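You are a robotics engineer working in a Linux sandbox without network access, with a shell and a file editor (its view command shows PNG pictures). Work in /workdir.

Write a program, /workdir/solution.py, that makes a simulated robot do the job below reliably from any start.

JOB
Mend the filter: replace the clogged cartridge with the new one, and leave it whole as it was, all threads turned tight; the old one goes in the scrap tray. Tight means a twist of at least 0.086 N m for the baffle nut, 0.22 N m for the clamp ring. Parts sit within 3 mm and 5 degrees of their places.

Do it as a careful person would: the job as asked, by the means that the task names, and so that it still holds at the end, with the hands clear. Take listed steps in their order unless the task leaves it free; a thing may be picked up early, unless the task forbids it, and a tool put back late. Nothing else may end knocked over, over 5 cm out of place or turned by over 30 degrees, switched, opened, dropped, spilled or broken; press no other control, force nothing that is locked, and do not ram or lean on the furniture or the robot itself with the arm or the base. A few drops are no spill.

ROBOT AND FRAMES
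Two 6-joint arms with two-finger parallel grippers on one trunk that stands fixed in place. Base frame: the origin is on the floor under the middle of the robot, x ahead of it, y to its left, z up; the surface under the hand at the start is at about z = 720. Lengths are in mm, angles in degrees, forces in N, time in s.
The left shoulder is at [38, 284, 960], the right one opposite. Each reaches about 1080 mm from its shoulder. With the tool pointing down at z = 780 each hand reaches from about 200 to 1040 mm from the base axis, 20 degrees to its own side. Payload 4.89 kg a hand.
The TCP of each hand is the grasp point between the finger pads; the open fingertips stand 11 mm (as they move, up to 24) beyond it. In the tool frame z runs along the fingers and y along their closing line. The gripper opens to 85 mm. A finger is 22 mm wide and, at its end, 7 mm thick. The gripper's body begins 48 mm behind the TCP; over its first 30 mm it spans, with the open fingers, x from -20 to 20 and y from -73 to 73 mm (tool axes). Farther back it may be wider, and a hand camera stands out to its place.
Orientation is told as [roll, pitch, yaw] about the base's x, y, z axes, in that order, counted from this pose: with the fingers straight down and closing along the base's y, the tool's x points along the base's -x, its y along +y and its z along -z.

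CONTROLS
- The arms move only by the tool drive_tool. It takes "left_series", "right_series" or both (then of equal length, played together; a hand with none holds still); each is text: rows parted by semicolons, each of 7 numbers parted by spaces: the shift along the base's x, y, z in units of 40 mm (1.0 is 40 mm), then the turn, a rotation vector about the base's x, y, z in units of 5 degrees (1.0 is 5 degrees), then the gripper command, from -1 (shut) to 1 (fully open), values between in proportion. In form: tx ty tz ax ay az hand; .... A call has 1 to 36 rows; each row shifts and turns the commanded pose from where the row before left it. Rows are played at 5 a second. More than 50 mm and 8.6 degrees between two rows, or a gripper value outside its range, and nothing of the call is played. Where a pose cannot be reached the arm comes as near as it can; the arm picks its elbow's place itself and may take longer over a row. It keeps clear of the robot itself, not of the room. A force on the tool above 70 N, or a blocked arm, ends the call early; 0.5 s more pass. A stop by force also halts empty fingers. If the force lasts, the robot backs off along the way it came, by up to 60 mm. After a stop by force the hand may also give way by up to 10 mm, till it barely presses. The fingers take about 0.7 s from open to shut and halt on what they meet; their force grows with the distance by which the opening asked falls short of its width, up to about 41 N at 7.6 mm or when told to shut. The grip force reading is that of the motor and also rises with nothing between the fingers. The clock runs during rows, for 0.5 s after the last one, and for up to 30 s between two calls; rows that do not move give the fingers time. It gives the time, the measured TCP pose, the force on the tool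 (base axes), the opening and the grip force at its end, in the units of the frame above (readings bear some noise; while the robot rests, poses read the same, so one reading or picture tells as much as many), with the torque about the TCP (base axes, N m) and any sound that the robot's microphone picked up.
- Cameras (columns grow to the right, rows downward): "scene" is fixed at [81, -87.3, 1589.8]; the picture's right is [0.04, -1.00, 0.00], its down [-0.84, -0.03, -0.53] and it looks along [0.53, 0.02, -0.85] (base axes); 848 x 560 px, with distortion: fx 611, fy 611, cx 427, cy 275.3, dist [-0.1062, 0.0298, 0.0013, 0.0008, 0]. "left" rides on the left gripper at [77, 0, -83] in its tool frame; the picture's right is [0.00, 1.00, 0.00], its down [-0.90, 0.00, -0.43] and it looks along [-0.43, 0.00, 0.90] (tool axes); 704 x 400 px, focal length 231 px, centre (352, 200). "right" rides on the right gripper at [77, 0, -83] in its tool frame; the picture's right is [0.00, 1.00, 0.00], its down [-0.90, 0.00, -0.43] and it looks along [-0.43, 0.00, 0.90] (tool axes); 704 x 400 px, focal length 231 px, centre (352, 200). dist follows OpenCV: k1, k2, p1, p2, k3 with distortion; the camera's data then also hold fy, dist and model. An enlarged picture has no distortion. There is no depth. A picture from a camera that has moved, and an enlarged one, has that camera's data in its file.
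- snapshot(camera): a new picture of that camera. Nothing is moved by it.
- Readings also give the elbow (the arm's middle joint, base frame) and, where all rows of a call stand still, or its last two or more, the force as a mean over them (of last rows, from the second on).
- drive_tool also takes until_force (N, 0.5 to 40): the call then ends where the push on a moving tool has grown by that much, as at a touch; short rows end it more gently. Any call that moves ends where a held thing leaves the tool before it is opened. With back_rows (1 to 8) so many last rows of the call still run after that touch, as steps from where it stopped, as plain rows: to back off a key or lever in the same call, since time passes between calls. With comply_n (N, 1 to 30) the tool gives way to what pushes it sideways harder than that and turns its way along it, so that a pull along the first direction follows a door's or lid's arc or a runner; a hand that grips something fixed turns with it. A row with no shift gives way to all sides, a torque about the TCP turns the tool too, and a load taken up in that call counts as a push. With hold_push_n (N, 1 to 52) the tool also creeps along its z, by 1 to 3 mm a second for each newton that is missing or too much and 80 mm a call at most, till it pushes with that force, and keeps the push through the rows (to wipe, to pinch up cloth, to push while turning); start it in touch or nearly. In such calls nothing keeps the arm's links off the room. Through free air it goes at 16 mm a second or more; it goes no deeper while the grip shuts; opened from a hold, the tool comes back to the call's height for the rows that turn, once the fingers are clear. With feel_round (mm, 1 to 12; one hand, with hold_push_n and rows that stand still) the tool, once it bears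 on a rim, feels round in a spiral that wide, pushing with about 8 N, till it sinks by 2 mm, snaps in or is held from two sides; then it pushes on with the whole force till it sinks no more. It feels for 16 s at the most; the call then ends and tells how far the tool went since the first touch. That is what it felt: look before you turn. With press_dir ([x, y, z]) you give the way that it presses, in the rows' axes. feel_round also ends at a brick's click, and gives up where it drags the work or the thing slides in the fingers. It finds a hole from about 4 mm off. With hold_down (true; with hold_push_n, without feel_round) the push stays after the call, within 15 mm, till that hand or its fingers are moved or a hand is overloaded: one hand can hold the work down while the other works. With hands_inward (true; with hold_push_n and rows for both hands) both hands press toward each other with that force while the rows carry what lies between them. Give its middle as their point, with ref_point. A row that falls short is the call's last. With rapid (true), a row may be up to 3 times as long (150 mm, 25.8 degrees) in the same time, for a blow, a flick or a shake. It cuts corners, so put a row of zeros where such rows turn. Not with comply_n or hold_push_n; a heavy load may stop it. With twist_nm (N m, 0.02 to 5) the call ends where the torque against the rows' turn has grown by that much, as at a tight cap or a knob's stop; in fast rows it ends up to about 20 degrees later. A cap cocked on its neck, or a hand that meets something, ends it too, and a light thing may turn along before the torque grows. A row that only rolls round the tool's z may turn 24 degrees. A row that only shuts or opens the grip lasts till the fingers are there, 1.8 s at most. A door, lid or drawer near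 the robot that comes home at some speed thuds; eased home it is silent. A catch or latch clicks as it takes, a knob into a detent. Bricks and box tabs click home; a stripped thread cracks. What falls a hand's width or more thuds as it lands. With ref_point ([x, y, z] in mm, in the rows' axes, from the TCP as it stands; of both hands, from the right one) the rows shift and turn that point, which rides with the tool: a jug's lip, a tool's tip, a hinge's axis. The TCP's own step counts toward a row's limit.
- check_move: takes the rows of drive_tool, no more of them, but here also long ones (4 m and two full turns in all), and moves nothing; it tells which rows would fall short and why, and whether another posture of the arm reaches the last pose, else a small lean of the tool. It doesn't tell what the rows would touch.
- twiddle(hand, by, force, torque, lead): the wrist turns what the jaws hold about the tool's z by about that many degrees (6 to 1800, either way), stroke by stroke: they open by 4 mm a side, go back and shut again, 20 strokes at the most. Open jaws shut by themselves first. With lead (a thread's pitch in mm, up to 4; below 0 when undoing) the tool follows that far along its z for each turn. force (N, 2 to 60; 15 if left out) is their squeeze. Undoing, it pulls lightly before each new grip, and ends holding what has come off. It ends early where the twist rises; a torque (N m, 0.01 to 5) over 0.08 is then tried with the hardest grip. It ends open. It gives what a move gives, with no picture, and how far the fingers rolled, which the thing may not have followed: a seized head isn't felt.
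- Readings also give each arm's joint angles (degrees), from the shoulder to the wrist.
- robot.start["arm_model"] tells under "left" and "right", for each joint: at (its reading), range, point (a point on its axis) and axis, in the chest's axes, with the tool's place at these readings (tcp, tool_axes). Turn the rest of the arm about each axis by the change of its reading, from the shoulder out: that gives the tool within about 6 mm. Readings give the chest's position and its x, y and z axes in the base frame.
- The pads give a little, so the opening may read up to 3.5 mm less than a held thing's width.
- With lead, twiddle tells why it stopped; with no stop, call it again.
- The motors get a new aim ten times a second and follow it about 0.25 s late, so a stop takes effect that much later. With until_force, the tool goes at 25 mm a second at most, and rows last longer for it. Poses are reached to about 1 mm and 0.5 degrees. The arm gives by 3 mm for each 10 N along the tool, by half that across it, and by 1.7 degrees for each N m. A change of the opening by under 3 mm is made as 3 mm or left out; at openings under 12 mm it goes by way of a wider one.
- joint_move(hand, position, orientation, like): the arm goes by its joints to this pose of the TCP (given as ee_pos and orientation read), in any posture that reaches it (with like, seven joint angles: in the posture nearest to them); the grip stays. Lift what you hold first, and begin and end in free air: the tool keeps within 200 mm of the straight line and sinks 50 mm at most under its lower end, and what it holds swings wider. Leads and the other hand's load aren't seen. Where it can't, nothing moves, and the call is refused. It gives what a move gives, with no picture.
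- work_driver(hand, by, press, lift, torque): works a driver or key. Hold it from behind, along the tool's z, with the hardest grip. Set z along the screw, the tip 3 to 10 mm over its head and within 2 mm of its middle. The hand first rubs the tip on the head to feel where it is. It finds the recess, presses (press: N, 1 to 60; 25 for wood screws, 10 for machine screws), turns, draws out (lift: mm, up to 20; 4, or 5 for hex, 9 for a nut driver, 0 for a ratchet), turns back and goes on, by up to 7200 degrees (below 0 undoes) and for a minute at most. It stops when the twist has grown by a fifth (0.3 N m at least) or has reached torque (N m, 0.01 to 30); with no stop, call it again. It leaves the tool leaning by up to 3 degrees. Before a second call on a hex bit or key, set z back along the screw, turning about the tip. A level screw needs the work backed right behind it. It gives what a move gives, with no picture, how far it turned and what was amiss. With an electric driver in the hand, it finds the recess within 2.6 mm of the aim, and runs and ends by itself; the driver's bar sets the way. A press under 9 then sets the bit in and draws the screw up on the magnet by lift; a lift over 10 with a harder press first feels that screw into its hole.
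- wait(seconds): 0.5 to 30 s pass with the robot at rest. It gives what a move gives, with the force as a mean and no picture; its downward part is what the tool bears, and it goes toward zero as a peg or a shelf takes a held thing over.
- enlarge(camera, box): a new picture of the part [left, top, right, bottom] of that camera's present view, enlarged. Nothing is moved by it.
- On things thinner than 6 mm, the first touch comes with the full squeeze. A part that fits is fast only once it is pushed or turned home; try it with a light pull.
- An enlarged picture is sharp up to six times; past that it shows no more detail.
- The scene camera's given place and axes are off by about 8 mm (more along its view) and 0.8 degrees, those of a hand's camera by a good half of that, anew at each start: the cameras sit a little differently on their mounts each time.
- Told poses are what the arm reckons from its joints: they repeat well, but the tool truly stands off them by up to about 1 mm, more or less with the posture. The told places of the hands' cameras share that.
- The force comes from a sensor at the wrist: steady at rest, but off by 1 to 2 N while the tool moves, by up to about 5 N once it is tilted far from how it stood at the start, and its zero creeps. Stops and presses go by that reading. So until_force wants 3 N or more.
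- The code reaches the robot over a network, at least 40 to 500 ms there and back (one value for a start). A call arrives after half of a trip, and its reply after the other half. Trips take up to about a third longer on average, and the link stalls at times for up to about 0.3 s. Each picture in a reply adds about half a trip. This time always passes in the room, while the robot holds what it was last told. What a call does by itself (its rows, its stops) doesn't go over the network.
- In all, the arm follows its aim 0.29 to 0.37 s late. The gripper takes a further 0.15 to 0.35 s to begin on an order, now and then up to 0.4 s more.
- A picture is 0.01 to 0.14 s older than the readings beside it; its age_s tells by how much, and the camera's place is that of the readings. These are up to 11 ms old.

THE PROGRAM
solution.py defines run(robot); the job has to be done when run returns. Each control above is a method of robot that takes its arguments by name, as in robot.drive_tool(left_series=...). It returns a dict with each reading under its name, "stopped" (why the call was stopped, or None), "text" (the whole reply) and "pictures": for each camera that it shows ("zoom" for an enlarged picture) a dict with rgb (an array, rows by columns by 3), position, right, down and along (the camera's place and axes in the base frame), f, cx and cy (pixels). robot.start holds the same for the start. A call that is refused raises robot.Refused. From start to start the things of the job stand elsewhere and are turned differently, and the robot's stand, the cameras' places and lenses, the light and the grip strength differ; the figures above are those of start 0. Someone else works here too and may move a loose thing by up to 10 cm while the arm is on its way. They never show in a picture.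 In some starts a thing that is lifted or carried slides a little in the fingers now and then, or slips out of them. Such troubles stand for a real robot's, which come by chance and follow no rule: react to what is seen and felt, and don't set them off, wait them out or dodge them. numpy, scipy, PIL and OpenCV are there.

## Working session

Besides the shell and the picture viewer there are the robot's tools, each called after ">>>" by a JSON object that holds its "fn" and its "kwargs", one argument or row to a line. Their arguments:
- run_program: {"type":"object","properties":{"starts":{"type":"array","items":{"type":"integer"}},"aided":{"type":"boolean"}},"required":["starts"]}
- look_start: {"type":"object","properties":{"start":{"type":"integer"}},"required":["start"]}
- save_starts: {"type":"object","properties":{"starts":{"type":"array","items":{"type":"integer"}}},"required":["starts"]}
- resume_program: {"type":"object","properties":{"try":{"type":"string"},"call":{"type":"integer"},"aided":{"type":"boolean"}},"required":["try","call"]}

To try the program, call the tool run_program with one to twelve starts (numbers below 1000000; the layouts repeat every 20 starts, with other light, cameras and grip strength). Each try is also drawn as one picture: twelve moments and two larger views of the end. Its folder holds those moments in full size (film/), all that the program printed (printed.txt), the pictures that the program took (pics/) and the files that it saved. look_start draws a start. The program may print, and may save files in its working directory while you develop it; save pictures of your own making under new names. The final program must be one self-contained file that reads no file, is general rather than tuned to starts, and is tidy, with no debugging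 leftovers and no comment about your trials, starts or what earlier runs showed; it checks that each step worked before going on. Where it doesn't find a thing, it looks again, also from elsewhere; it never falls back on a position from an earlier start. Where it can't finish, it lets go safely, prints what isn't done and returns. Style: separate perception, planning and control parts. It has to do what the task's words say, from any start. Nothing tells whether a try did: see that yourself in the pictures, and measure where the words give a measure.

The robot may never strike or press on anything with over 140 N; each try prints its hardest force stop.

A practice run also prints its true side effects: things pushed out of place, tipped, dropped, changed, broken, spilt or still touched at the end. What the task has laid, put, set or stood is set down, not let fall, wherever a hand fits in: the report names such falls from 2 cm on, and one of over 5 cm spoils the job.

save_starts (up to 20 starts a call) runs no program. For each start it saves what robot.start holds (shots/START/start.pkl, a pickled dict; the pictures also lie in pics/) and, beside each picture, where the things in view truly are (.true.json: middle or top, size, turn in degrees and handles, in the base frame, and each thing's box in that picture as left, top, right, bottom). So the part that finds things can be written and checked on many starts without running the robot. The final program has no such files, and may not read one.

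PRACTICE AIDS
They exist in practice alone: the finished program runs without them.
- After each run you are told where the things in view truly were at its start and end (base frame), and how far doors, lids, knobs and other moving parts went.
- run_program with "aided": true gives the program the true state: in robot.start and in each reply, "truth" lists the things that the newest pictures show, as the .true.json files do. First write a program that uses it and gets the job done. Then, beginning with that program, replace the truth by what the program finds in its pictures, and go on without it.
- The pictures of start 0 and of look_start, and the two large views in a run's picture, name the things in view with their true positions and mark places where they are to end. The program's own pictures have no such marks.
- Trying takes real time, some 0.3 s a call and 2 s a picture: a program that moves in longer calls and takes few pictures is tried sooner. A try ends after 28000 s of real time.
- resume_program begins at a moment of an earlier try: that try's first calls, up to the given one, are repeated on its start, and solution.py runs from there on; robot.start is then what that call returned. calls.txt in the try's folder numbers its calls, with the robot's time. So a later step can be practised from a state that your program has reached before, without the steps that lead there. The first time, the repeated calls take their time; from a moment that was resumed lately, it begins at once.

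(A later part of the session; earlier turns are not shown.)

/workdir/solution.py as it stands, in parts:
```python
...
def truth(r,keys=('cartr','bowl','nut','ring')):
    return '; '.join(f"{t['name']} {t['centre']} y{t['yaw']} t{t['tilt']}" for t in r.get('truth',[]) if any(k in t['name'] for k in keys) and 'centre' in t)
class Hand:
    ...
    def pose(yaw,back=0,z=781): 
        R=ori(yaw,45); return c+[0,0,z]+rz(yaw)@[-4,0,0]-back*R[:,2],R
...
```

```bash
mkdir -p /workdir/src; cd /workdir
cat > src/a_head.py <<'E'
"""Replace the clogged cartridge of an air filter.

The filter is a stack on one upright axis: cartridge, baffle nut, bowl, guard and
clamp ring. One arm takes it apart, swaps the cartridge and builds it up again.

Lengths are in mm and angles in degrees. A tool pose is (x, y, z, roll, pitch, yaw).
"""

from dataclasses import dataclass
from functools import cached_property

import cv2
import numpy as np
from scipy import ndimage
from scipy.optimize import least_squares
from scipy.spatial import cKDTree
from scipy.spatial.transform import Rotation

UP = np.array([0.0, 0.0, 1.0])


class Failure(Exception):
    """A step of the job cannot be completed."""


class Mishap(Failure):
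    """A step went wrong in a way that another attempt may mend."""


# =============================================================================
# Geometry
# =============================================================================

def unit(vector):
    return vector / (np.linalg.norm(vector, axis=-1, keepdims=True) + 1e-12)


def heading(yaw):
    return np.array([np.cos(np.radians(yaw)), np.sin(np.radians(yaw)), 0.0])


def azimuth(vector):
    return np.degrees(np.arctan2(vector[1], vector[0]))


def wrapped(angle):
    return (angle + 180.0) % 360.0 - 180.0


def level_distance(a, b):
    return np.linalg.norm(np.asarray(a)[..., :2] - np.asarray(b)[..., :2], axis=-1)


def tool_pose(point, yaw=0.0, pitch=0.0, roll=0.0):
    return np.array([*point, roll, pitch, yaw], float)


def tool_axes(pose):
    """The tool's x, y and z as columns, in the base frame."""
    return Rotation.from_euler("xyz", pose[3:], degrees=True).as_matrix() * [-1, 1, -1]


def shifted(pose, shift):
    return np.concatenate([pose[:3] + shift, pose[3:]])


def at_height(pose, z):
    return shifted(pose, UP * (z - pose[2]))


def backed_off(pose, distance):
    return shifted(pose, -distance * tool_axes(pose)[:, 2])

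E
cat > src/d_arm.py <<'E'

# =============================================================================
# Control: one arm
# =============================================================================

FULL_OPENING = 85.0


class Arm:
    """Drives one arm to absolute poses and keeps its latest readings."""

    ROWS_PER_SECOND = 5
    ROWS_PER_CALL = 36

    def __init__(self, robot, side):
        self.robot, self.side = robot, side
        self.aim = np.zeros(6)
        self._read(robot.start)
        self.aim = self.pose.copy()
        self.asked_opening = FULL_OPENING

    def _read(self, reply):
        def reading(name):
            return np.array(reply[f"{self.side}_{name}"], float)

        self.pose = np.concatenate([reading("ee_pos"), reading("orientation")])
        self.pose[5] = self.aim[5] + wrapped(self.pose[5] - self.aim[5])
        self.force, self.torque = reading("force"), reading("wrist_torque")
        self.opening, self.squeeze = float(reading("opening")), float(reading("grasp_force"))

    def _play(self, poses, bound, **options):
        """Play one row for each pose; return why the call stopped early, or None."""
        hand = np.clip(2 * self.asked_opening / FULL_OPENING - 1, -1, 1)
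        rows = []
        for before, after in zip([self.aim, *poses], poses):
            turn = Rotation.from_matrix(tool_axes(after) @ tool_axes(before).T)
            row = [*(after - before)[:3] / 40, *turn.as_rotvec(degrees=True) / 5, hand]
            rows.append(" ".join(f"{value:.5f}" for value in row))
        reply = self.robot.drive_tool(**{f"{self.side}_series": "; ".join(rows)}, **options)
        self.aim = (self.aim + poses[-1]) / 2
        self._read(reply)
        if reply["stopped"] or "out of reach" in reply["text"]:
            self.aim = self.pose.copy()
            if "asked" not in reply["text"]:
                raise Mishap(reply["stopped"] or "a pose is out of reach")
            return reply["stopped"]
        self.aim = poses[-1].copy()
        if not bound:
            error = self.pose - self.aim
            self.aim += error * (0.5 if np.abs(error).max() < 1.5 else 1.0)
        return None

    def move(self, *targets, speed=180.0, turn_speed=40.0, bound=False, **options):
        """Go through the targets. Return True if a force or twist that was asked for
        ended the move; any other stop is a Mishap. `bound` tells that the hand bears
        on something, so that its lag behind the aim is no drift to be corrected."""
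        poses, last = [], self.aim
        for target in targets:
            seconds = max(np.linalg.norm((target - last)[:3]) / speed,
                          np.linalg.norm((target - last)[3:]) / turn_speed)
            count = max(1, int(np.ceil(seconds * self.ROWS_PER_SECOND - 1e-6)))
            poses.extend(np.linspace(last, target, count + 1)[1:])
            last = target
        for first in range(0, len(poses), self.ROWS_PER_CALL):
            if self._play(poses[first:first + self.ROWS_PER_CALL], bound, **options):
                return True
        return False

    def settle(self, target):
        """Go to the target in free air and take out what error is left."""
        for _ in range(3):
            self.move(target)
            if np.abs(self.pose - target).max() < 0.55:
                break

    def rest(self, seconds=0.6):
        self._play([self.aim] * int(np.ceil(seconds * self.ROWS_PER_SECOND)), bound=True)

    def close(self, opening=0.0):
        self.asked_opening = opening
        self._play([self.aim], bound=True)

    def open(self, opening):
        self.asked_opening = min(opening, FULL_OPENING)
        self._play([self.aim], bound=True)
        self.aim = self.pose.copy()

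E
cat > dev/logwrap.py <<'E'

# ---- dev logging wrapper ----
import builtins as _b, json as _json, time as _time
np.set_printoptions(suppress=True, precision=2, linewidth=200)
_log = open('log.txt', 'w'); _calls = open('trace.txt', 'w'); _tr = open('truth.jsonl', 'w')
class _Proxy:
    def __init__(s, robot):
        s._r = robot; s.start = robot.start; s.Refused = robot.Refused; s.n = 0; s.t = 0; s.truth = {}; s.npic = 0; s.tag = ''
        s._take(robot.start)
    def _take(s, r):
        for t in r.get('truth', []):
            if 'centre' in t: s.truth[t['name']] = t
    def __getattr__(s, name):
        def call(**kw):
            r = getattr(s._r, name)(**kw); s.n += 1; s.t = r.get('time_s', s.t); s._take(r)
            side = 'left' if 'left_series' in kw or kw.get('hand') == 'left' else 'right'
            opts = {k: (v.count(';') + 1 if k.endswith('series') else v) for k, v in kw.items()}
            extra = [l for l in r['text'].split('\n') if not l.startswith(('left_', 'right_', 'chest', 'time_s', 'left joints', 'right joints'))]
            rd = [r.get(f'{side}_{k}') for k in ('ee_pos', 'orientation', 'force', 'wrist_torque', 'opening', 'grasp_force')] if 'time_s' in r else ''
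            mine = {t['name']: t for t in r.get('truth', []) if 'centre' in t and any(k in t['name'] for k in ('cartr', 'bowl', 'nut', 'clamp ring'))}
            tr = ' | '.join(f"{n.split()[0]} {t['centre']} y{t['yaw']} t{t['tilt']}" for n, t in mine.items()).replace('.0', '')
            _b.print(s.n, s.t, name, opts, rd, extra, tr, file=_calls, flush=True)
            if r.get('pictures'):
                s.npic += 1; _b.print(_json.dumps(dict(pic=s.npic, call=s.n, tag=s.tag, truth=mine)), file=_tr, flush=True)
            return r
        return call
_P = None
def print(*a):
    _b.print(f'[{_P.n} p{_P.npic} {_P.t:.0f}s]', *a, file=_log, flush=True)
_run = run
def run(robot):
    global _P
    _P = _Proxy(robot); t = _time.process_time()
    try: _run(_P)
    finally: print('cpu', round(_time.process_time() - t))
E
cat > dev/e.py <<'E'
def run(robot):
    tr=robot.truth; c=np.array([*tr['bowl guard']['centre'][:2],720.])
    rng=np.random.default_rng(int(robot.start['left_ee_pos'][0]*10))
    side='left' if rng.random()<.4 else 'right'; sg=1 if side=='right' else -1
    A=Arm(robot,side);O=Arm(robot,'left' if side=='right' else 'right');print(side)
    O.move(tool_pose([430,560*sg,1180]))
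    def shot(tag,P=None,k=3):
        robot.tag=tag
        if P is None: return robot.snapshot(camera=side)
        R=tool_axes(A.pose);d=R.T@(np.array(P)-A.pose[:3])-[77,0,-83];z=d@[-.4305,0,.9026]
        u,v=352+230.7*d[1]/z,200+230.7*(d@[-.9026,0,-.4305])/z;w,h=352/k,200/k
        u=np.clip(u,w,704-w);v=np.clip(v,h,400-h)
        return robot.enlarge(camera=side,box=[int(u-w),int(v-h),int(u+w),int(v+h)])
    for dx in (-140,60):
        A.move(tool_pose(c+[dx,0,400]));robot.tag='over';robot.enlarge(camera=side,box=[132,0,572,250])
    top=c+[0,0,118];m=25*sg
    A.move(tool_pose(c+[0,0,320]));shot('cal',top,5)
    for yaw,z,off in ((m-110,165,0),(m,165,0),(m+110,165,0),(m,200,70),(m,200,-70)):
        A.move(tool_pose(c+[0,0,z]+off*heading(yaw+90),yaw));shot('cal',top-[0,0,20],3.5)
    def rp(yaw,z=61): return tool_pose(c+[0,0,z]-4*heading(yaw),yaw,-45)
    def arc(a,b,z0,z1,st): 
        n=int(np.ceil(abs(a-b)/st));return [rp(y,z) for y,z in np.linspace([a,z0],[b,z1],n+1)[1:]]
    A.move(backed_off(rp(0,120),60));shot('cal',top-[0,0,30],2.5)
    A.move(backed_off(rp(-60,120),60));shot('cal',top-[0,0,30],2.5)
    A.asked_opening=72;A.move(backed_off(rp(-60),50));A.move(rp(-60),speed=40)
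    z=61
    for k in range(14):
        A.close();z0=A.pose[2];A.move(*arc(-60,60,z,z+.5,8),rp(60,z+4),bound=True);rise=A.pose[2]-z0;print('ring',k,round(rise,1),A.force,tr['clamp ring']['centre'])
        if k==0: shot('ring',c+[0,0,50],3)
        if rise>2.6: break
        z+=.5;A.open(72);A.move(*arc(60,-60,z,z,15),turn_speed=80,rapid=True)
    A.move(rp(60,z),speed=10,until_force=4);A.open(78);A.move(backed_off(rp(60,z),50));A.move(tool_pose(c+[-20,-20,180]));A.move(tool_pose(c+[0,0,165]))
    base=tr['bowl guard']['yaw']-90
    def drop(name,az,lift):
        A.move(shifted(A.aim,UP*lift),speed=60);shot('held '+name,A.pose[:3]-[0,0,15],2.5)
        d=rng.uniform(70,120);A.move(shifted(A.aim,d*heading(base+az)))
        t=A.aim.copy();t[3:5]+=rng.uniform(-8,8,2);A.move(t);A.open(A.opening+5);A.rest(1);A.open(75)
        A.move(tool_pose([*A.aim[:2],960]));shot('dropped '+name);print(name,tr[name]);A.move(tool_pose(c+[0,0,165]));shot('stack',c+[0,0,80],3)
    A.move(tool_pose(c+[0,0,102]),speed=60);A.close();shot('nipple0',top,4);assert not A.move(shifted(A.aim,UP*12),until_force=12)
    for k in range(20):
        shot('nipple',top+[0,0,12],4);print('bowl',tr['filter bowl']['centre'])
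        if tr['filter bowl']['centre'][2]<807: break
        A.rest(2)
    drop('bowl guard',-40,85);print(tr['clamp ring'])
    A.move(tool_pose(c+[0,0,98]),speed=60);A.close();drop('filter bowl',45,66)
    A.asked_opening=34;A.move(tool_pose(c+[0,0,140],m-150));A.settle(tool_pose(c+[0,0,112],m-150));z=112
    for k in range(10):
        A.close();z0=A.pose[2];A.move(tool_pose(c+[0,0,z+.83],m+150),tool_pose(c+[0,0,z+3.8],m+150),turn_speed=100,bound=True,rapid=True);rise=A.pose[2]-z0;print('nut',k,round(rise,1),A.force,A.pose)
        if rise>2.8: break
        z+=.83;A.open(34);A.move(tool_pose(c+[0,0,z],m-150),turn_speed=115,rapid=True)
    A.move(shifted(A.aim,UP*10),speed=30);A.move(tool_pose(A.aim[:3]),turn_speed=100,rapid=True);drop('baffle nut',0,5)
    A.move(tool_pose(c+[0,0,83]),speed=60);A.close();drop('clogged cartridge',-100,48)
    A.move(tool_pose(c+[0,0,300]));shot('search');n=tr['new cartridge']
    if n['tilt']<5:
        p=np.array([*n['centre'][:2],720]);A.asked_opening=50;A.move(tool_pose(p+[0,0,170]));shot('new',p+[0,0,16],3);A.move(tool_pose(p+[0,0,62]));A.rest(3);shot('new',p+[0,0,16],3)
        if level_distance(tr['new cartridge']['centre'],p)<3:
            A.move(tool_pose(p+[0,0,32]),until_force=5);A.close();A.move(tool_pose(p+[0,0,140]));A.move(tool_pose(c+[0,0,140]));drop('new cartridge',110,0)
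    for dx in (-120,40):
        A.move(tool_pose(c+[dx,0,240]));robot.tag='search';robot.enlarge(camera=side,box=[132,0,572,250])
    for name in ('bowl guard','clamp ring','filter bowl','baffle nut','clogged cartridge','new cartridge'):
        p=np.array(tr[name]['centre']);print(name,p-c,tr[name]['tilt'])
        if p[2]<700 or level_distance(p,c)>260 or (name=='clamp ring' and level_distance(p,tr['bowl guard']['centre'])<40): continue
        for yaw in (m-50,m+50):
            try: A.move(tool_pose([*p[:2],880],yaw));shot('close '+name,p,3)
            except Mishap as e: print(e)
E
cat src/a_head.py src/d_arm.py dev/e.py dev/logwrap.py > solution.py; cp dev/e.py dev/e_collect.py
```

```text
(no output)
```

>>> {"fn": "run_program", "kwargs": {
  "starts": [20,22,24,26,29,31,33,34,36,39],
  "aided": true
}}

```text
start 20: the program ran to its end; ended at 395 s after 214 calls; force stops 0; side effects: af clogged was dropped, not set down; picture: runs/017_start20/film.png
truly, at the start (base frame, mm): new cartridge middle [434.0, -23.0, 736.0], turned -64.0 degrees; filter bowl middle [583.0, -89.0, 804.0], turned -135.0 degrees; bowl guard middle [583.0, -89.0, 802.0], turned -135.0 degrees; clamp ring middle [583.0, -89.0, 766.0], turned -135.0 degrees; clogged cartridge middle [583.0, -89.0, 787.0], turned -135.0 degrees; scrap tray top [707.0, -7.0, 724.0], turned -135.0 degrees; panel switch middle [727.0, 213.0, 733.0], turned -140.0 degrees; dimmer knob middle [747.0, 104.0, 728.0], turned -135.0 degrees; driver box middle [796.0, 279.0, 735.0], turned -131.0 degrees; opal cover middle [818.0, 207.0, 727.0], turned -132.0 degrees; scrap tray middle [707.0, -7.0, 732.0], turned -135.0 degrees; air filter leaflet middle [868.0, -243.0, 853.0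], turned -122.0 degrees; opal cover middle [859.0, 166.0, 727.0], turned -137.0 degrees; dimmer module middle [808.0, 37.0, 740.0], turned -129.0 degrees
truly, at the end (base frame, mm): new cartridge middle [500.0, -173.0, 732.0], turned -96.0 degrees; filter bowl middle [505.0, 6.0, 741.0], turned 32.0 degrees; bowl guard middle [555.0, 11.0, 755.0], turned -129.0 degrees; baffle nut middle [549.0, -54.0, 731.0], turned -95.0 degrees; clamp ring middle [554.0, 10.0, 728.0], turned 96.0 degrees; clogged cartridge middle [628.0, -4.0, 732.0], turned -154.0 degrees; scrap tray top [718.0, 11.0, 724.0], turned -147.0 degrees; scrap tray middle [718.0, 11.0, 732.0], turned -147.0 degrees; air filter leaflet middle [868.0, -243.0, 853.0], turned -122.0 degrees; dimmer module middle [808.0, 37.0, 740.0], turned -129.0 degrees; dimmer knob middle [747.0, 104.0, 728.0], turned -135.0 degrees

start 22: the program crashed; ended at 8 s after 4 calls; force stops 0; side effects: none; picture: runs/017_start22/film.png
truly, at the start (base frame, mm): new cartridge middle [818.0, -86.0, 736.0], turned 50.0 degrees; filter bowl middle [725.0, 0.0, 804.0], turned -90.0 degrees; bowl guard middle [725.0, 0.0, 802.0], turned -90.0 degrees; baffle nut middle [725.0, 0.0, 812.0], turned -90.0 degrees; clamp ring middle [725.0, 0.0, 766.0], turned -90.0 degrees; clogged cartridge middle [725.0, 0.0, 787.0], turned -90.0 degrees; scrap tray top [755.0, 145.0, 724.0], turned -90.0 degrees; panel switch middle [613.0, 315.0, 733.0], turned -95.0 degrees; dimmer knob middle [705.0, 252.0, 728.0], turned -90.0 degrees; driver box middle [615.0, 410.0, 735.0], turned -86.0 degrees; opal cover middle [682.0, 375.0, 727.0], turned -87.0 degrees; scrap tray middle [755.0, 145.0, 732.0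], turned -90.0 degrees; opal cover middle [740.0, 375.0, 727.0], turned -92.0 degrees; dimmer module middle [795.0, 248.0, 740.0], turned -84.0 degrees
truly, at the end (base frame, mm): new cartridge middle [818.0, -86.0, 736.0], turned 50.0 degrees; filter bowl middle [725.0, 0.0, 804.0], turned -90.0 degrees; bowl guard middle [725.0, 0.0, 802.0], turned -90.0 degrees; baffle nut middle [725.0, 0.0, 812.0], turned -90.0 degrees; clamp ring middle [725.0, 0.0, 766.0], turned -90.0 degrees; clogged cartridge middle [725.0, 0.0, 787.0], turned -90.0 degrees; scrap tray top [755.0, 145.0, 724.0], turned -90.0 degrees; scrap tray middle [755.0, 145.0, 732.0], turned -90.0 degrees; air filter leaflet middle [1025.0, 166.0, 853.0], turned -103.0 degrees
Traceback (most recent call last):
  File "solution.py", line 259, in run
    try: _run(_P)
         ~~~~^^^^
  File "solution.py", line 175, in run
    A.move(tool_pose(c+[dx,0,400]));robot.tag='over';robot.enlarge(camera=side,box=[132,0,572,250])
    ~~~~~~^^^^^^^^^^^^^^^^^^^^^^^^^
  File "solution.py", line 138, in move
    if self._play(poses[first:first + self.ROWS_PER_CALL], bound, **options):
       ~~~~~~~~~~^^^^^^^^^^^^^^^^^^^^^^^^^^^^^^^^^^^^^^^^^^^^^^^^^^^^^^^^^^^
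  File "solution.py", line 118, in _play
    raise Mishap(reply["stopped"] or "a pose is out of reach")
<run_path>.Mishap: a pose is out of reach

start 24: the program ran to its end; ended at 392 s after 216 calls; force stops 0; side effects: af bowl on the floor; af clogged was dropped, not set down; picture: runs/017_start24/film.png
truly, at the start (base frame, mm): new cartridge middle [624.0, -96.0, 736.0], turned 156.0 degrees; filter bowl middle [583.0, -18.0, 804.0], turned -135.0 degrees; bowl guard middle [583.0, -18.0, 802.0], turned -135.0 degrees; clamp ring middle [583.0, -18.0, 766.0], turned -135.0 degrees; clogged cartridge middle [583.0, -18.0, 787.0], turned -135.0 degrees; scrap tray top [707.0, 63.0, 724.0], turned -135.0 degrees; panel switch middle [727.0, 284.0, 733.0], turned -140.0 degrees; dimmer knob middle [747.0, 174.0, 728.0], turned -135.0 degrees; driver box middle [796.0, 350.0, 735.0], turned -131.0 degrees; opal cover middle [818.0, 278.0, 727.0], turned -132.0 degrees; scrap tray middle [707.0, 63.0, 732.0], turned -135.0 degrees; dimmer module middle [808.0, 108.0, 740.0], turned -129.0 degrees; opal cover middle [859.0, 237.0, 727.0], turned -137.0 degrees; air filter leaflet middle [818.0, -176.0, 853.0], turned -123.0 degrees; light bar middle [900.0, 196.0, 731.0], turned -137.0 degrees
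truly, at the end (base frame, mm): new cartridge middle [652.0, -177.0, 732.0], turned 146.0 degrees; filter bowl middle [178.0, 270.0, 21.0], turned 64.0 degrees; bowl guard middle [571.0, 90.0, 758.0], turned -135.0 degrees; baffle nut middle [512.0, 59.0, 728.0], turned -144.0 degrees; clamp ring middle [572.0, 88.0, 728.0], turned 103.0 degrees; clogged cartridge middle [647.0, 24.0, 738.0], turned -150.0 degrees; scrap tray top [708.0, 64.0, 724.0], turned -135.0 degrees; air filter leaflet middle [818.0, -176.0, 853.0], turned -123.0 degrees; scrap tray middle [708.0, 64.0, 732.0], turned -135.0 degrees; dimmer module middle [808.0, 108.0, 740.0], turned -129.0 degrees; dimmer knob middle [747.0, 174.0, 728.0], turned -135.0 degrees

start 26: the program ran to its end; ended at 377 s after 206 calls; force stops 0; side effects: af cartridge on the floor; af bowl on the floor; af clogged was dropped, not set down; picture: runs/017_start26/film.png
truly, at the start (base frame, mm): new cartridge middle [682.0, -102.0, 736.0], turned -112.0 degrees; filter bowl middle [625.0, 0.0, 804.0], turned -90.0 degrees; bowl guard middle [625.0, 0.0, 802.0], turned -90.0 degrees; clamp ring middle [625.0, 0.0, 766.0], turned -90.0 degrees; clogged cartridge middle [625.0, 0.0, 787.0], turned -90.0 degrees; scrap tray top [655.0, 145.0, 724.0], turned -90.0 degrees; dimmer module middle [695.0, 248.0, 740.0], turned -84.0 degrees; dimmer knob middle [605.0, 252.0, 728.0], turned -90.0 degrees; light bar middle [698.0, 375.0, 731.0], turned -92.0 degrees; opal cover middle [640.0, 375.0, 727.0], turned -92.0 degrees; light bar middle [750.0, 375.0, 731.0], turned -88.0 degrees; opal cover middle [582.0, 375.0, 727.0], turned -87.0 degrees; scrap tray middle [655.0, 145.0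, 732.0], turned -90.0 degrees; panel switch middle [513.0, 315.0, 733.0], turned -95.0 degrees; air filter leaflet middle [851.0, 69.0, 853.0], turned -91.0 degrees; driver box middle [515.0, 410.0, 735.0], turned -86.0 degrees
truly, at the end (base frame, mm): new cartridge middle [806.0, -142.0, 16.0], turned -84.0 degrees; filter bowl middle [399.0, 363.0, 21.0], turned -116.0 degrees; bowl guard middle [534.0, 139.0, 746.0], turned 151.0 degrees; baffle nut middle [523.0, -7.0, 728.0], turned -34.0 degrees; clamp ring middle [536.0, 125.0, 749.0], turned -152.0 degrees; clogged cartridge middle [647.0, 90.0, 736.0], turned -102.0 degrees; scrap tray top [655.0, 146.0, 724.0], turned -90.0 degrees; scrap tray middle [655.0, 146.0, 732.0], turned -90.0 degrees; air filter leaflet middle [851.0, 69.0, 853.0], turned -91.0 degrees; dimmer module middle [695.0, 248.0, 740.0], turned -84.0 degrees; dimmer knob middle [605.0, 252.0, 728.0], turned -90.0 degrees; panel switch middle [513.0, 315.0, 733.0], turned -95.0 degrees; opal cover middle [640.0, 375.0, 727.0], turned -92.0 degrees; light bar middle [698.0, 375.0, 731.0], turned -92.0 degrees; opal cover middle [582.0, 375.0, 727.0], turned -87.0 degrees; light bar middle [750.0, 375.0, 731.0], turned -88.0 degrees

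start 29: the program ran to its end; ended at 376 s after 208 calls; force stops 0; side effects: af clogged was dropped, not set down; picture: runs/017_start29/film.png
truly, at the start (base frame, mm): new cartridge middle [681.0, -26.0, 736.0], turned 16.0 degrees; filter bowl middle [583.0, -18.0, 804.0], turned -135.0 degrees; bowl guard middle [583.0, -18.0, 802.0], turned -135.0 degrees; baffle nut middle [583.0, -18.0, 812.0], turned -135.0 degrees; clamp ring middle [583.0, -18.0, 766.0], turned -135.0 degrees; clogged cartridge middle [583.0, -18.0, 787.0], turned -135.0 degrees; scrap tray top [707.0, 63.0, 724.0], turned -135.0 degrees; air filter leaflet middle [788.0, -118.0, 853.0], turned -137.0 degrees; panel switch middle [727.0, 284.0, 733.0], turned -140.0 degrees; dimmer knob middle [747.0, 174.0, 728.0], turned -135.0 degrees; scrap tray middle [707.0, 63.0, 732.0], turned -135.0 degrees
truly, at the end (base frame, mm): new cartridge middle [574.0, -99.0, 738.0], turned 8.0 degrees; filter bowl middle [440.0, -50.0, 741.0], turned -35.0 degrees; bowl guard middle [566.0, 64.0, 755.0], turned -129.0 degrees; baffle nut middle [442.0, 62.0, 728.0], turned -134.0 degrees; clamp ring middle [566.0, 64.0, 728.0], turned -17.0 degrees; clogged cartridge middle [714.0, -7.0, 736.0], turned 121.0 degrees; scrap tray top [712.0, 67.0, 724.0], turned -132.0 degrees; air filter leaflet middle [788.0, -118.0, 853.0], turned -137.0 degrees; scrap tray middle [712.0, 67.0, 732.0], turned -132.0 degrees; dimmer module middle [808.0, 108.0, 740.0], turned -129.0 degrees; dimmer knob middle [747.0, 174.0, 728.0], turned -135.0 degrees; panel switch middle [727.0, 284.0, 733.0], turned -140.0 degrees

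start 31: the program ran to its end; ended at 484 s after 224 calls; force stops 0; side effects: none; picture: runs/017_start31/film.png
truly, at the start (base frame, mm): new cartridge middle [603.0, 25.0, 736.0], turned -42.0 degrees; filter bowl middle [583.0, -89.0, 804.0], turned -135.0 degrees; bowl guard middle [583.0, -89.0, 802.0], turned -135.0 degrees; clamp ring middle [583.0, -89.0, 766.0], turned -135.0 degrees; clogged cartridge middle [583.0, -89.0, 787.0], turned -135.0 degrees; scrap tray top [707.0, -7.0, 724.0], turned -135.0 degrees; panel switch middle [727.0, 213.0, 733.0], turned -140.0 degrees; driver box middle [796.0, 279.0, 735.0], turned -131.0 degrees; dimmer knob middle [747.0, 104.0, 728.0], turned -135.0 degrees; opal cover middle [818.0, 207.0, 727.0], turned -132.0 degrees; air filter leaflet middle [786.0, -229.0, 853.0], turned -133.0 degrees; opal cover middle [859.0, 166.0, 727.0], turned -137.0 degrees; scrap tray middle [707.0, -7.0, 732.0], turned -135.0 degrees; dimmer module middle [808.0, 37.0, 740.0], turned -129.0 degrees
truly, at the end (base frame, mm): new cartridge middle [605.0, 9.0, 736.0], turned -45.0 degrees; filter bowl middle [415.0, -33.0, 741.0], turned -137.0 degrees; bowl guard middle [567.0, -8.0, 755.0], turned -135.0 degrees; baffle nut middle [527.0, -35.0, 728.0], turned -67.0 degrees; clamp ring middle [567.0, -7.0, 728.0], turned 90.0 degrees; clogged cartridge middle [741.0, -49.0, 740.0], turned -143.0 degrees; scrap tray top [721.0, -22.0, 724.0], turned -128.0 degrees; scrap tray middle [721.0, -22.0, 732.0], turned -128.0 degrees; dimmer knob middle [747.0, 104.0, 728.0], turned -135.0 degrees; dimmer module middle [808.0, 37.0, 740.0], turned -129.0 degrees; panel switch middle [727.0, 213.0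, 733.0], turned -140.0 degrees; air filter leaflet middle [786.0, -229.0, 853.0], turned -133.0 degrees; opal cover middle [818.0, 207.0, 727.0], turned -132.0 degrees; opal cover middle [859.0, 166.0, 727.0], turned -137.0 degrees; light bar middle [900.0, 125.0, 731.0], turned -137.0 degrees; driver box middle [796.0, 279.0, 735.0], turned -131.0 degrees

start 33: the program ran to its end; ended at 344 s after 196 calls; force stops 0; side effects: af cartridge on the floor; af bowl on the floor; af clogged was dropped, not set down; picture: runs/017_start33/film.png
truly, at the start (base frame, mm): new cartridge middle [551.0, -8.0, 736.0], turned -83.0 degrees; filter bowl middle [583.0, -89.0, 804.0], turned -135.0 degrees; bowl guard middle [583.0, -89.0, 802.0], turned -135.0 degrees; clamp ring middle [583.0, -89.0, 766.0], turned -135.0 degrees; clogged cartridge middle [583.0, -89.0, 787.0], turned -135.0 degrees; scrap tray top [707.0, -7.0, 724.0], turned -135.0 degrees; panel switch middle [727.0, 213.0, 733.0], turned -140.0 degrees; dimmer knob middle [747.0, 104.0, 728.0], turned -135.0 degrees; scrap tray middle [707.0, -7.0, 732.0], turned -135.0 degrees
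truly, at the end (base frame, mm): new cartridge middle [394.0, -763.0, 12.0], turned 116.0 degrees; filter bowl middle [2.0, -776.0, 21.0], turned 116.0 degrees; bowl guard middle [599.0, 93.0, 745.0], turned 124.0 degrees; baffle nut middle [530.0, -39.0, 728.0], turned -78.0 degrees; clamp ring middle [592.0, 76.0, 749.0], turned -179.0 degrees; clogged cartridge middle [644.0, -52.0, 734.0], turned 103.0 degrees; scrap tray top [710.0, -5.0, 724.0], turned -135.0 degrees; scrap tray middle [710.0, -5.0, 732.0], turned -135.0 degrees; dimmer module middle [808.0, 37.0, 740.0], turned -129.0 degrees; dimmer knob middle [747.0, 104.0, 728.0], turned -135.0 degrees; air filter leaflet middle [873.0, -192.0, 853.0], turned -139.0 degrees; panel switch middle [727.0, 213.0, 733.0], turned -140.0 degrees; opal cover middle [859.0, 166.0, 727.0], turned -137.0 degrees; light bar middle [900.0, 125.0, 731.0], turned -137.0 degrees; opal cover middle [818.0, 207.0, 727.0], turned -132.0 degrees; light bar middle [937.0, 88.0, 731.0], turned -133.0 degrees

start 34: the program crashed; ended at 8 s after 4 calls; force stops 0; side effects: none; picture: runs/017_start34/film.png
truly, at the start (base frame, mm): new cartridge middle [629.0, -119.0, 736.0], turned -67.0 degrees; filter bowl middle [725.0, 0.0, 804.0], turned -90.0 degrees; bowl guard middle [725.0, 0.0, 802.0], turned -90.0 degrees; clamp ring middle [725.0, 0.0, 766.0], turned -90.0 degrees; clogged cartridge middle [725.0, 0.0, 787.0], turned -90.0 degrees; scrap tray top [755.0, 145.0, 724.0], turned -90.0 degrees; panel switch middle [613.0, 315.0, 733.0], turned -95.0 degrees; dimmer knob middle [705.0, 252.0, 728.0], turned -90.0 degrees; driver box middle [615.0, 410.0, 735.0], turned -86.0 degrees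; opal cover middle [682.0, 375.0, 727.0], turned -87.0 degrees; scrap tray middle [755.0, 145.0, 732.0], turned -90.0 degrees; dimmer module middle [795.0, 248.0, 740.0], turned -84.0 degrees; opal cover middle [740.0, 375.0, 727.0], turned -92.0 degrees; light bar middle [798.0, 375.0, 731.0], turned -92.0 degrees
truly, at the end (base frame, mm): new cartridge middle [629.0, -119.0, 736.0], turned -67.0 degrees; filter bowl middle [725.0, 0.0, 804.0], turned -90.0 degrees; bowl guard middle [725.0, 0.0, 802.0], turned -90.0 degrees; clamp ring middle [725.0, 0.0, 766.0], turned -90.0 degrees; clogged cartridge middle [725.0, 0.0, 787.0], turned -90.0 degrees; scrap tray top [755.0, 145.0, 724.0], turned -90.0 degrees; scrap tray middle [755.0, 145.0, 732.0], turned -90.0 degrees; air filter leaflet middle [1046.0, 79.0, 853.0], turned -84.0 degrees
Traceback (most recent call last):
  File "solution.py", line 259, in run
    try: _run(_P)
         ~~~~^^^^
  File "solution.py", line 175, in run
    A.move(tool_pose(c+[dx,0,400]));robot.tag='over';robot.enlarge(camera=side,box=[132,0,572,250])
    ~~~~~~^^^^^^^^^^^^^^^^^^^^^^^^^
  File "solution.py", line 138, in move
    if self._play(poses[first:first + self.ROWS_PER_CALL], bound, **options):
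       ~~~~~~~~~~^^^^^^^^^^^^^^^^^^^^^^^^^^^^^^^^^^^^^^^^^^^^^^^^^^^^^^^^^^^
  File "solution.py", line 118, in _play
    raise Mishap(reply["stopped"] or "a pose is out of reach")
<run_path>.Mishap: a pose is out of reach

start 36: the program ran to its end; ended at 361 s after 205 calls; force stops 0; side effects: af cartridge on the floor; af bowl on the floor; picture: runs/017_start36/film.png
truly, at the start (base frame, mm): new cartridge middle [667.0, -123.0, 736.0], turned -119.0 degrees; filter bowl middle [625.0, 0.0, 804.0], turned -90.0 degrees; bowl guard middle [625.0, 0.0, 802.0], turned -90.0 degrees; baffle nut middle [625.0, 0.0, 812.0], turned -90.0 degrees; clamp ring middle [625.0, 0.0, 766.0], turned -90.0 degrees; clogged cartridge middle [625.0, 0.0, 787.0], turned -90.0 degrees; scrap tray top [655.0, 145.0, 724.0], turned -90.0 degrees; dimmer knob middle [605.0, 252.0, 728.0], turned -90.0 degrees; panel switch middle [513.0, 315.0, 733.0], turned -95.0 degrees; opal cover middle [582.0, 375.0, 727.0], turned -87.0 degrees; dimmer module middle [695.0, 248.0, 740.0], turned -84.0 degrees; opal cover middle [640.0, 375.0, 727.0], turned -92.0 degrees; scrap tray middle [655.0, 145.0, 732.0], turned -90.0 degrees; driver box middle [515.0, 410.0, 735.0], turned -86.0 degrees; light bar middle [698.0, 375.0, 731.0], turned -92.0 degrees; light bar middle [750.0, 375.0, 731.0], turned -88.0 degrees
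truly, at the end (base frame, mm): new cartridge middle [639.0, -123.0, 12.0], turned 172.0 degrees; filter bowl middle [397.0, -102.0, 21.0], turned -167.0 degrees; bowl guard middle [570.0, 50.0, 760.0], turned -113.0 degrees; baffle nut middle [530.0, -6.0, 728.0], turned -68.0 degrees; clamp ring middle [557.0, 63.0, 747.0], turned 153.0 degrees; clogged cartridge middle [739.0, 73.0, 732.0], turned -99.0 degrees; scrap tray top [655.0, 145.0, 724.0], turned -90.0 degrees; scrap tray middle [655.0, 145.0, 732.0], turned -90.0 degrees; air filter leaflet middle [934.0, 61.0, 853.0], turned -93.0 degrees; dimmer module middle [695.0, 248.0, 740.0], turned -84.0 degrees; dimmer knob middle [605.0, 252.0, 728.0], turned -90.0 degrees; light bar middle [750.0, 375.0, 731.0], turned -88.0 degrees; light bar middle [698.0, 375.0, 731.0], turned -92.0 degrees; opal cover middle [640.0, 375.0, 727.0], turned -92.0 degrees; panel switch middle [513.0, 315.0, 733.0], turned -95.0 degrees; opal cover middle [582.0, 375.0, 727.0], turned -87.0 degrees

start 39: the program crashed; ended at 253 s after 133 calls; force stops 0; side effects: none; picture: runs/017_start39/film.png
truly, at the start (base frame, mm): new cartridge middle [688.0, -70.0, 736.0], turned -175.0 degrees; filter bowl middle [625.0, 50.0, 804.0], turned -90.0 degrees; bowl guard middle [625.0, 50.0, 802.0], turned -90.0 degrees; clamp ring middle [625.0, 50.0, 766.0], turned -90.0 degrees; clogged cartridge middle [625.0, 50.0, 787.0], turned -90.0 degrees; scrap tray top [655.0, 195.0, 724.0], turned -90.0 degrees; panel switch middle [513.0, 365.0, 733.0], turned -95.0 degrees; opal cover middle [582.0, 425.0, 727.0], turned -87.0 degrees; dimmer knob middle [605.0, 302.0, 728.0], turned -90.0 degrees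; driver box middle [515.0, 460.0, 735.0], turned -86.0 degrees; opal cover middle [640.0, 425.0, 727.0], turned -92.0 degrees; dimmer module middle [695.0, 298.0, 740.0], turned -84.0 degrees; light bar middle [698.0, 425.0, 731.0], turned -92.0 degrees; scrap tray middle [655.0, 195.0, 732.0], turned -90.0 degrees; light bar middle [750.0, 425.0, 731.0], turned -88.0 degrees
truly, at the end (base frame, mm): new cartridge middle [688.0, -70.0, 736.0], turned -175.0 degrees; filter bowl middle [553.0, 107.0, 760.0], turned -90.0 degrees; bowl guard middle [553.0, 107.0, 758.0], turned -90.0 degrees; baffle nut middle [625.0, 50.0, 812.0], turned -89.0 degrees; clamp ring middle [553.0, 107.0, 728.0], turned -89.0 degrees; clogged cartridge middle [625.0, 50.0, 787.0], turned -90.0 degrees; scrap tray top [655.0, 195.0, 724.0], turned -90.0 degrees; scrap tray middle [655.0, 195.0, 732.0], turned -90.0 degrees; dimmer knob middle [605.0, 302.0, 728.0], turned -90.0 degrees; dimmer module middle [695.0, 298.0, 740.0], turned -84.0 degrees; air filter leaflet middle [930.0, 180.0, 853.0], turned -94.0 degrees; panel switch middle [513.0, 365.0, 733.0], turned -95.0 degrees; opal cover middle [640.0, 425.0, 727.0], turned -92.0 degrees; opal cover middle [582.0, 425.0, 727.0], turned -87.0 degrees; light bar middle [698.0, 425.0, 731.0], turned -92.0 degrees; light bar middle [750.0, 425.0, 731.0], turned -88.0 degrees
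Traceback (most recent call last):
  File "solution.py", line 259, in run
    try: _run(_P)
         ~~~~^^^^
  File "solution.py", line 205, in run
    A.move(tool_pose(c+[0,0,98]),speed=60);A.close();drop('filter bowl',45,66)
                                                     ~~~~^^^^^^^^^^^^^^^^^^^^^
  File "solution.py", line 195, in drop
    A.move(shifted(A.aim,UP*lift),speed=60);shot('held '+name,A.pose[:3]-[0,0,15],2.5)
    ~~~~~~^^^^^^^^^^^^^^^^^^^^^^^^^^^^^^^^^
  File "solution.py", line 138, in move
    if self._play(poses[first:first + self.ROWS_PER_CALL], bound, **options):
       ~~~~~~~~~~^^^^^^^^^^^^^^^^^^^^^^^^^^^^^^^^^^^^^^^^^^^^^^^^^^^^^^^^^^^
  File "solution.py", line 118, in _play
    raise Mishap(reply["stopped"] or "a pose is out of reach")
<run_path>.Mishap: stopped in row 6 (right hand): the held thing left the tool; the commanded pose is now the measured one
```

```bash
cd /workdir; cut -c1-150 runs/017_start20/log.txt; for d in runs/017*; do echo $d $(head -1 $d/log.txt) $(grep -c '\] bowl \[' $d/log.txt); tail -7 $d/log.txt | cut -d']' -f2- | cut -c1-60| tr '\n' ';' ; echo; done
```

```text
[0 p0 0s] left
[25 p10 42s] ring 0 -0.3 [ 1.3 -1.1 -7.5] [583.0, -89.0, 766.0]
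[30 p11 52s] ring 1 -2.7 [-1.1  3.1  0.5] [583.0, -89.0, 767.0]
[34 p11 62s] ring 2 -0.2 [ 1.8 -0.5 -6.9] [583.0, -89.0, 767.0]
[38 p11 73s] ring 3 -0.9 [1.4 4.4 1.6] [583.0, -89.0, 768.0]
[42 p11 83s] ring 4 -0.5 [-1.   2.5 -4.4] [583.0, -89.0, 768.0]
[46 p11 93s] ring 5 -0.1 [-0.4  2.7  1.6] [583.0, -89.0, 769.0]
[50 p11 104s] ring 6 0.6 [ 0.9  2.5 -3.2] [583.0, -89.0, 769.0]
[54 p11 114s] ring 7 0.1 [-1.3  2.8  1.4] [583.0, -89.0, 770.0]
[58 p11 124s] ring 8 0.5 [-0.9  2.7 -4.1] [583.0, -89.0, 770.0]
[62 p11 134s] ring 9 -0.5 [-0.9  3.6  4.4] [583.0, -89.0, 770.0]
[66 p11 145s] ring 10 2.9 [-1.4 -0.3  0.2] [583.0, -90.0, 773.0]
[76 p13 158s] bowl [584.0, -88.0, 816.0]
[78 p14 161s] bowl [584.0, -88.0, 816.0]
[80 p15 164s] bowl [584.0, -88.0, 816.0]
[82 p16 167s] bowl [583.0, -89.0, 804.0]
[91 p18 178s] bowl guard {'name': 'bowl guard', 'centre': [555.0, 11.0, 755.0], 'size': [49.0, 49.0, 71.0], 'yaw': -129.0, 'tilt': 0, 'foot_top_z': [7
[93 p19 180s] {'name': 'clamp ring', 'centre': [554.0, 10.0, 728.0], 'size': [59.0, 59.0, 16.0], 'yaw': 96.0, 'tilt': 0, 'foot_top_z': [720.0, 736.0]}
[104 p21 196s] filter bowl {'name': 'filter bowl', 'centre': [496.0, 8.0, 741.0], 'size': [49.0, 49.0, 81.0], 'yaw': 154.0, 'tilt': 95, 'foot_top_z': 
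[110 p22 210s] nut 0 0.8 [ 1.2 -1.2 -5.6] [583.5 -88.4 833.4   0.1   0.  125.1]
[114 p22 221s] nut 1 0.9 [ 1.   0.4 -1.5] [583.6 -88.5 836.1   0.    0.  125.2]
[118 p22 232s] nut 2 0.9 [ 0.5 -1.3 -4.9] [583.3 -88.4 834.7   0.    0.2 125. ]
[122 p22 242s] nut 3 0.9 [ 1.9  2.9 -1.3] [583.4 -88.6 838.   -0.2   0.1 125.4]
[126 p22 253s] nut 4 0.9 [-0.2  2.5 -9.3] [583.4 -87.9 836.4   0.   -0.2 125.6]
[130 p22 264s] nut 5 0.8 [-0.7  0.4  2.7] [583.5 -88.5 841.1  -0.1  -0.1 124.7]
[134 p22 274s] nut 6 0.7 [ 0.6 -1.2 -4.6] [583.6 -88.5 838.3   0.1   0.2 125. ]
[138 p22 285s] nut 7 1.4 [-0.1  0.1  0.2] [583.3 -88.2 841.8  -0.1   0.1 124.8]
[142 p22 296s] nut 8 3.0 [ 0.  -0.2  0.1] [582.4 -90.4 842.3  -0.1   0.  124.9]
[153 p24 309s] baffle nut {'name': 'baffle nut', 'centre': [549.0, -54.0, 731.0], 'size': [29.0, 29.0, 17.0], 'yaw': -95.0, 'tilt': 11, 'foot_top_z': 
[166 p27 326s] clogged cartridge {'name': 'clogged cartridge', 'centre': [628.0, -4.0, 732.0], 'size': [24.0, 24.0, 32.0], 'yaw': -154.0, 'tilt': 90, 
[188 p33 354s] new cartridge {'name': 'new cartridge', 'centre': [500.0, -173.0, 732.0], 'size': [24.0, 24.0, 32.0], 'yaw': -96.0, 'tilt': 90, 'foot_t
[194 p36 359s] bowl guard [-28. 100.  35.] 0
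[198 p38 366s] clamp ring [-29.  99.   8.] 0
[198 p38 366s] filter bowl [-78.  95.  21.] 95
[202 p40 373s] baffle nut [-34.  35.  11.] 11
[206 p42 380s] clogged cartridge [45. 85. 12.] 90
[210 p44 388s] new cartridge [-83. -84.  12.] 90
[214 p46 395s] cpu 1
runs/017_start20 [0 p0 0s] left 4
 bowl guard [-28. 100.  35.] 0; clamp ring [-29.  99.   8.] 0; filter bowl [-78.  95.  21.] 95; baffle nut [-34.  35.  11.] 11; clogged cartridge [45. 85. 12.] 90; new cartridge [-83. -84.  12.] 90; cpu 1;
runs/017_start22 [0 p0 0s] left 0
 left; cpu 0;
runs/017_start24 [0 p0 0s] right 7
 bowl guard [-12. 108.  38.] 6; clamp ring [-11. 106.   8.] 0; filter bowl [-405.  288. -699.] 95; baffle nut [-71.  77.   8.] 0; clogged cartridge [64. 42. 18.] 9; new cartridge [  69. -159.   12.] 90; cpu 1;
runs/017_start26 [0 p0 0s] right 6
 bowl guard [-91. 139.  26.] 98; clamp ring [-89. 125.  29.] 108; filter bowl [-226.  363. -699.] 95; baffle nut [-102.   -7.    8.] 0; clogged cartridge [22. 90. 16.] 0; new cartridge [ 181. -142. -704.] 0; cpu 1;
runs/017_start29 [0 p0 0s] left 3
 bowl guard [-17.  82.  35.] 0; clamp ring [-17.  82.   8.] 0; filter bowl [-143.  -32.   21.] 95; baffle nut [-141.   80.    8.] 180; clogged cartridge [131.  11.  16.] 180; new cartridge [ -9. -81.  18.] 8; cpu 1;
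runs/017_start31 [0 p0 0s] left 1
 bowl guard [-16.  81.  35.] 0; clamp ring [-16.  82.   8.] 0; filter bowl [-168.   56.   21.] 95; baffle nut [-56.  54.   8.] 0; clogged cartridge [158.  40.  20.] 180; new cartridge [22. 98. 16.] 0; cpu 1;
runs/017_start33 [0 p0 0s] right 1
 bowl guard [ 16. 182.  25.] 97; clamp ring [  9. 165.  29.] 109; filter bowl [-581. -687. -699.] 95; baffle nut [-53.  50.   8.] 0; clogged cartridge [61. 37. 14.] 101; new cartridge [-189. -674. -708.] 90; cpu 1;
runs/017_start34 [0 p0 0s] left 0
 left; cpu 0;
runs/017_start36 [0 p0 0s] right 3
 bowl guard [-55.  50.  40.] 57; clamp ring [-68.  63.  27.] 50; filter bowl [-228. -102. -699.] 95; baffle nut [-95.  -6.   8.] 0; clogged cartridge [114.  73.  12.] 90; new cartridge [  14. -123. -708.] 90; cpu 1;
runs/017_start39 [0 p0 0s] right 20
 bowl [624.0, 50.0, 815.0]; bowl [624.0, 50.0, 815.0]; bowl [624.0, 50.0, 815.0]; bowl [624.0, 50.0, 815.0]; bowl guard {'name': 'bowl guard', 'centre': [553.0, 107.0, ; {'name': 'clamp ring', 'centre': [553.0, 107.0, 728.0], 'si; cpu 1;
```

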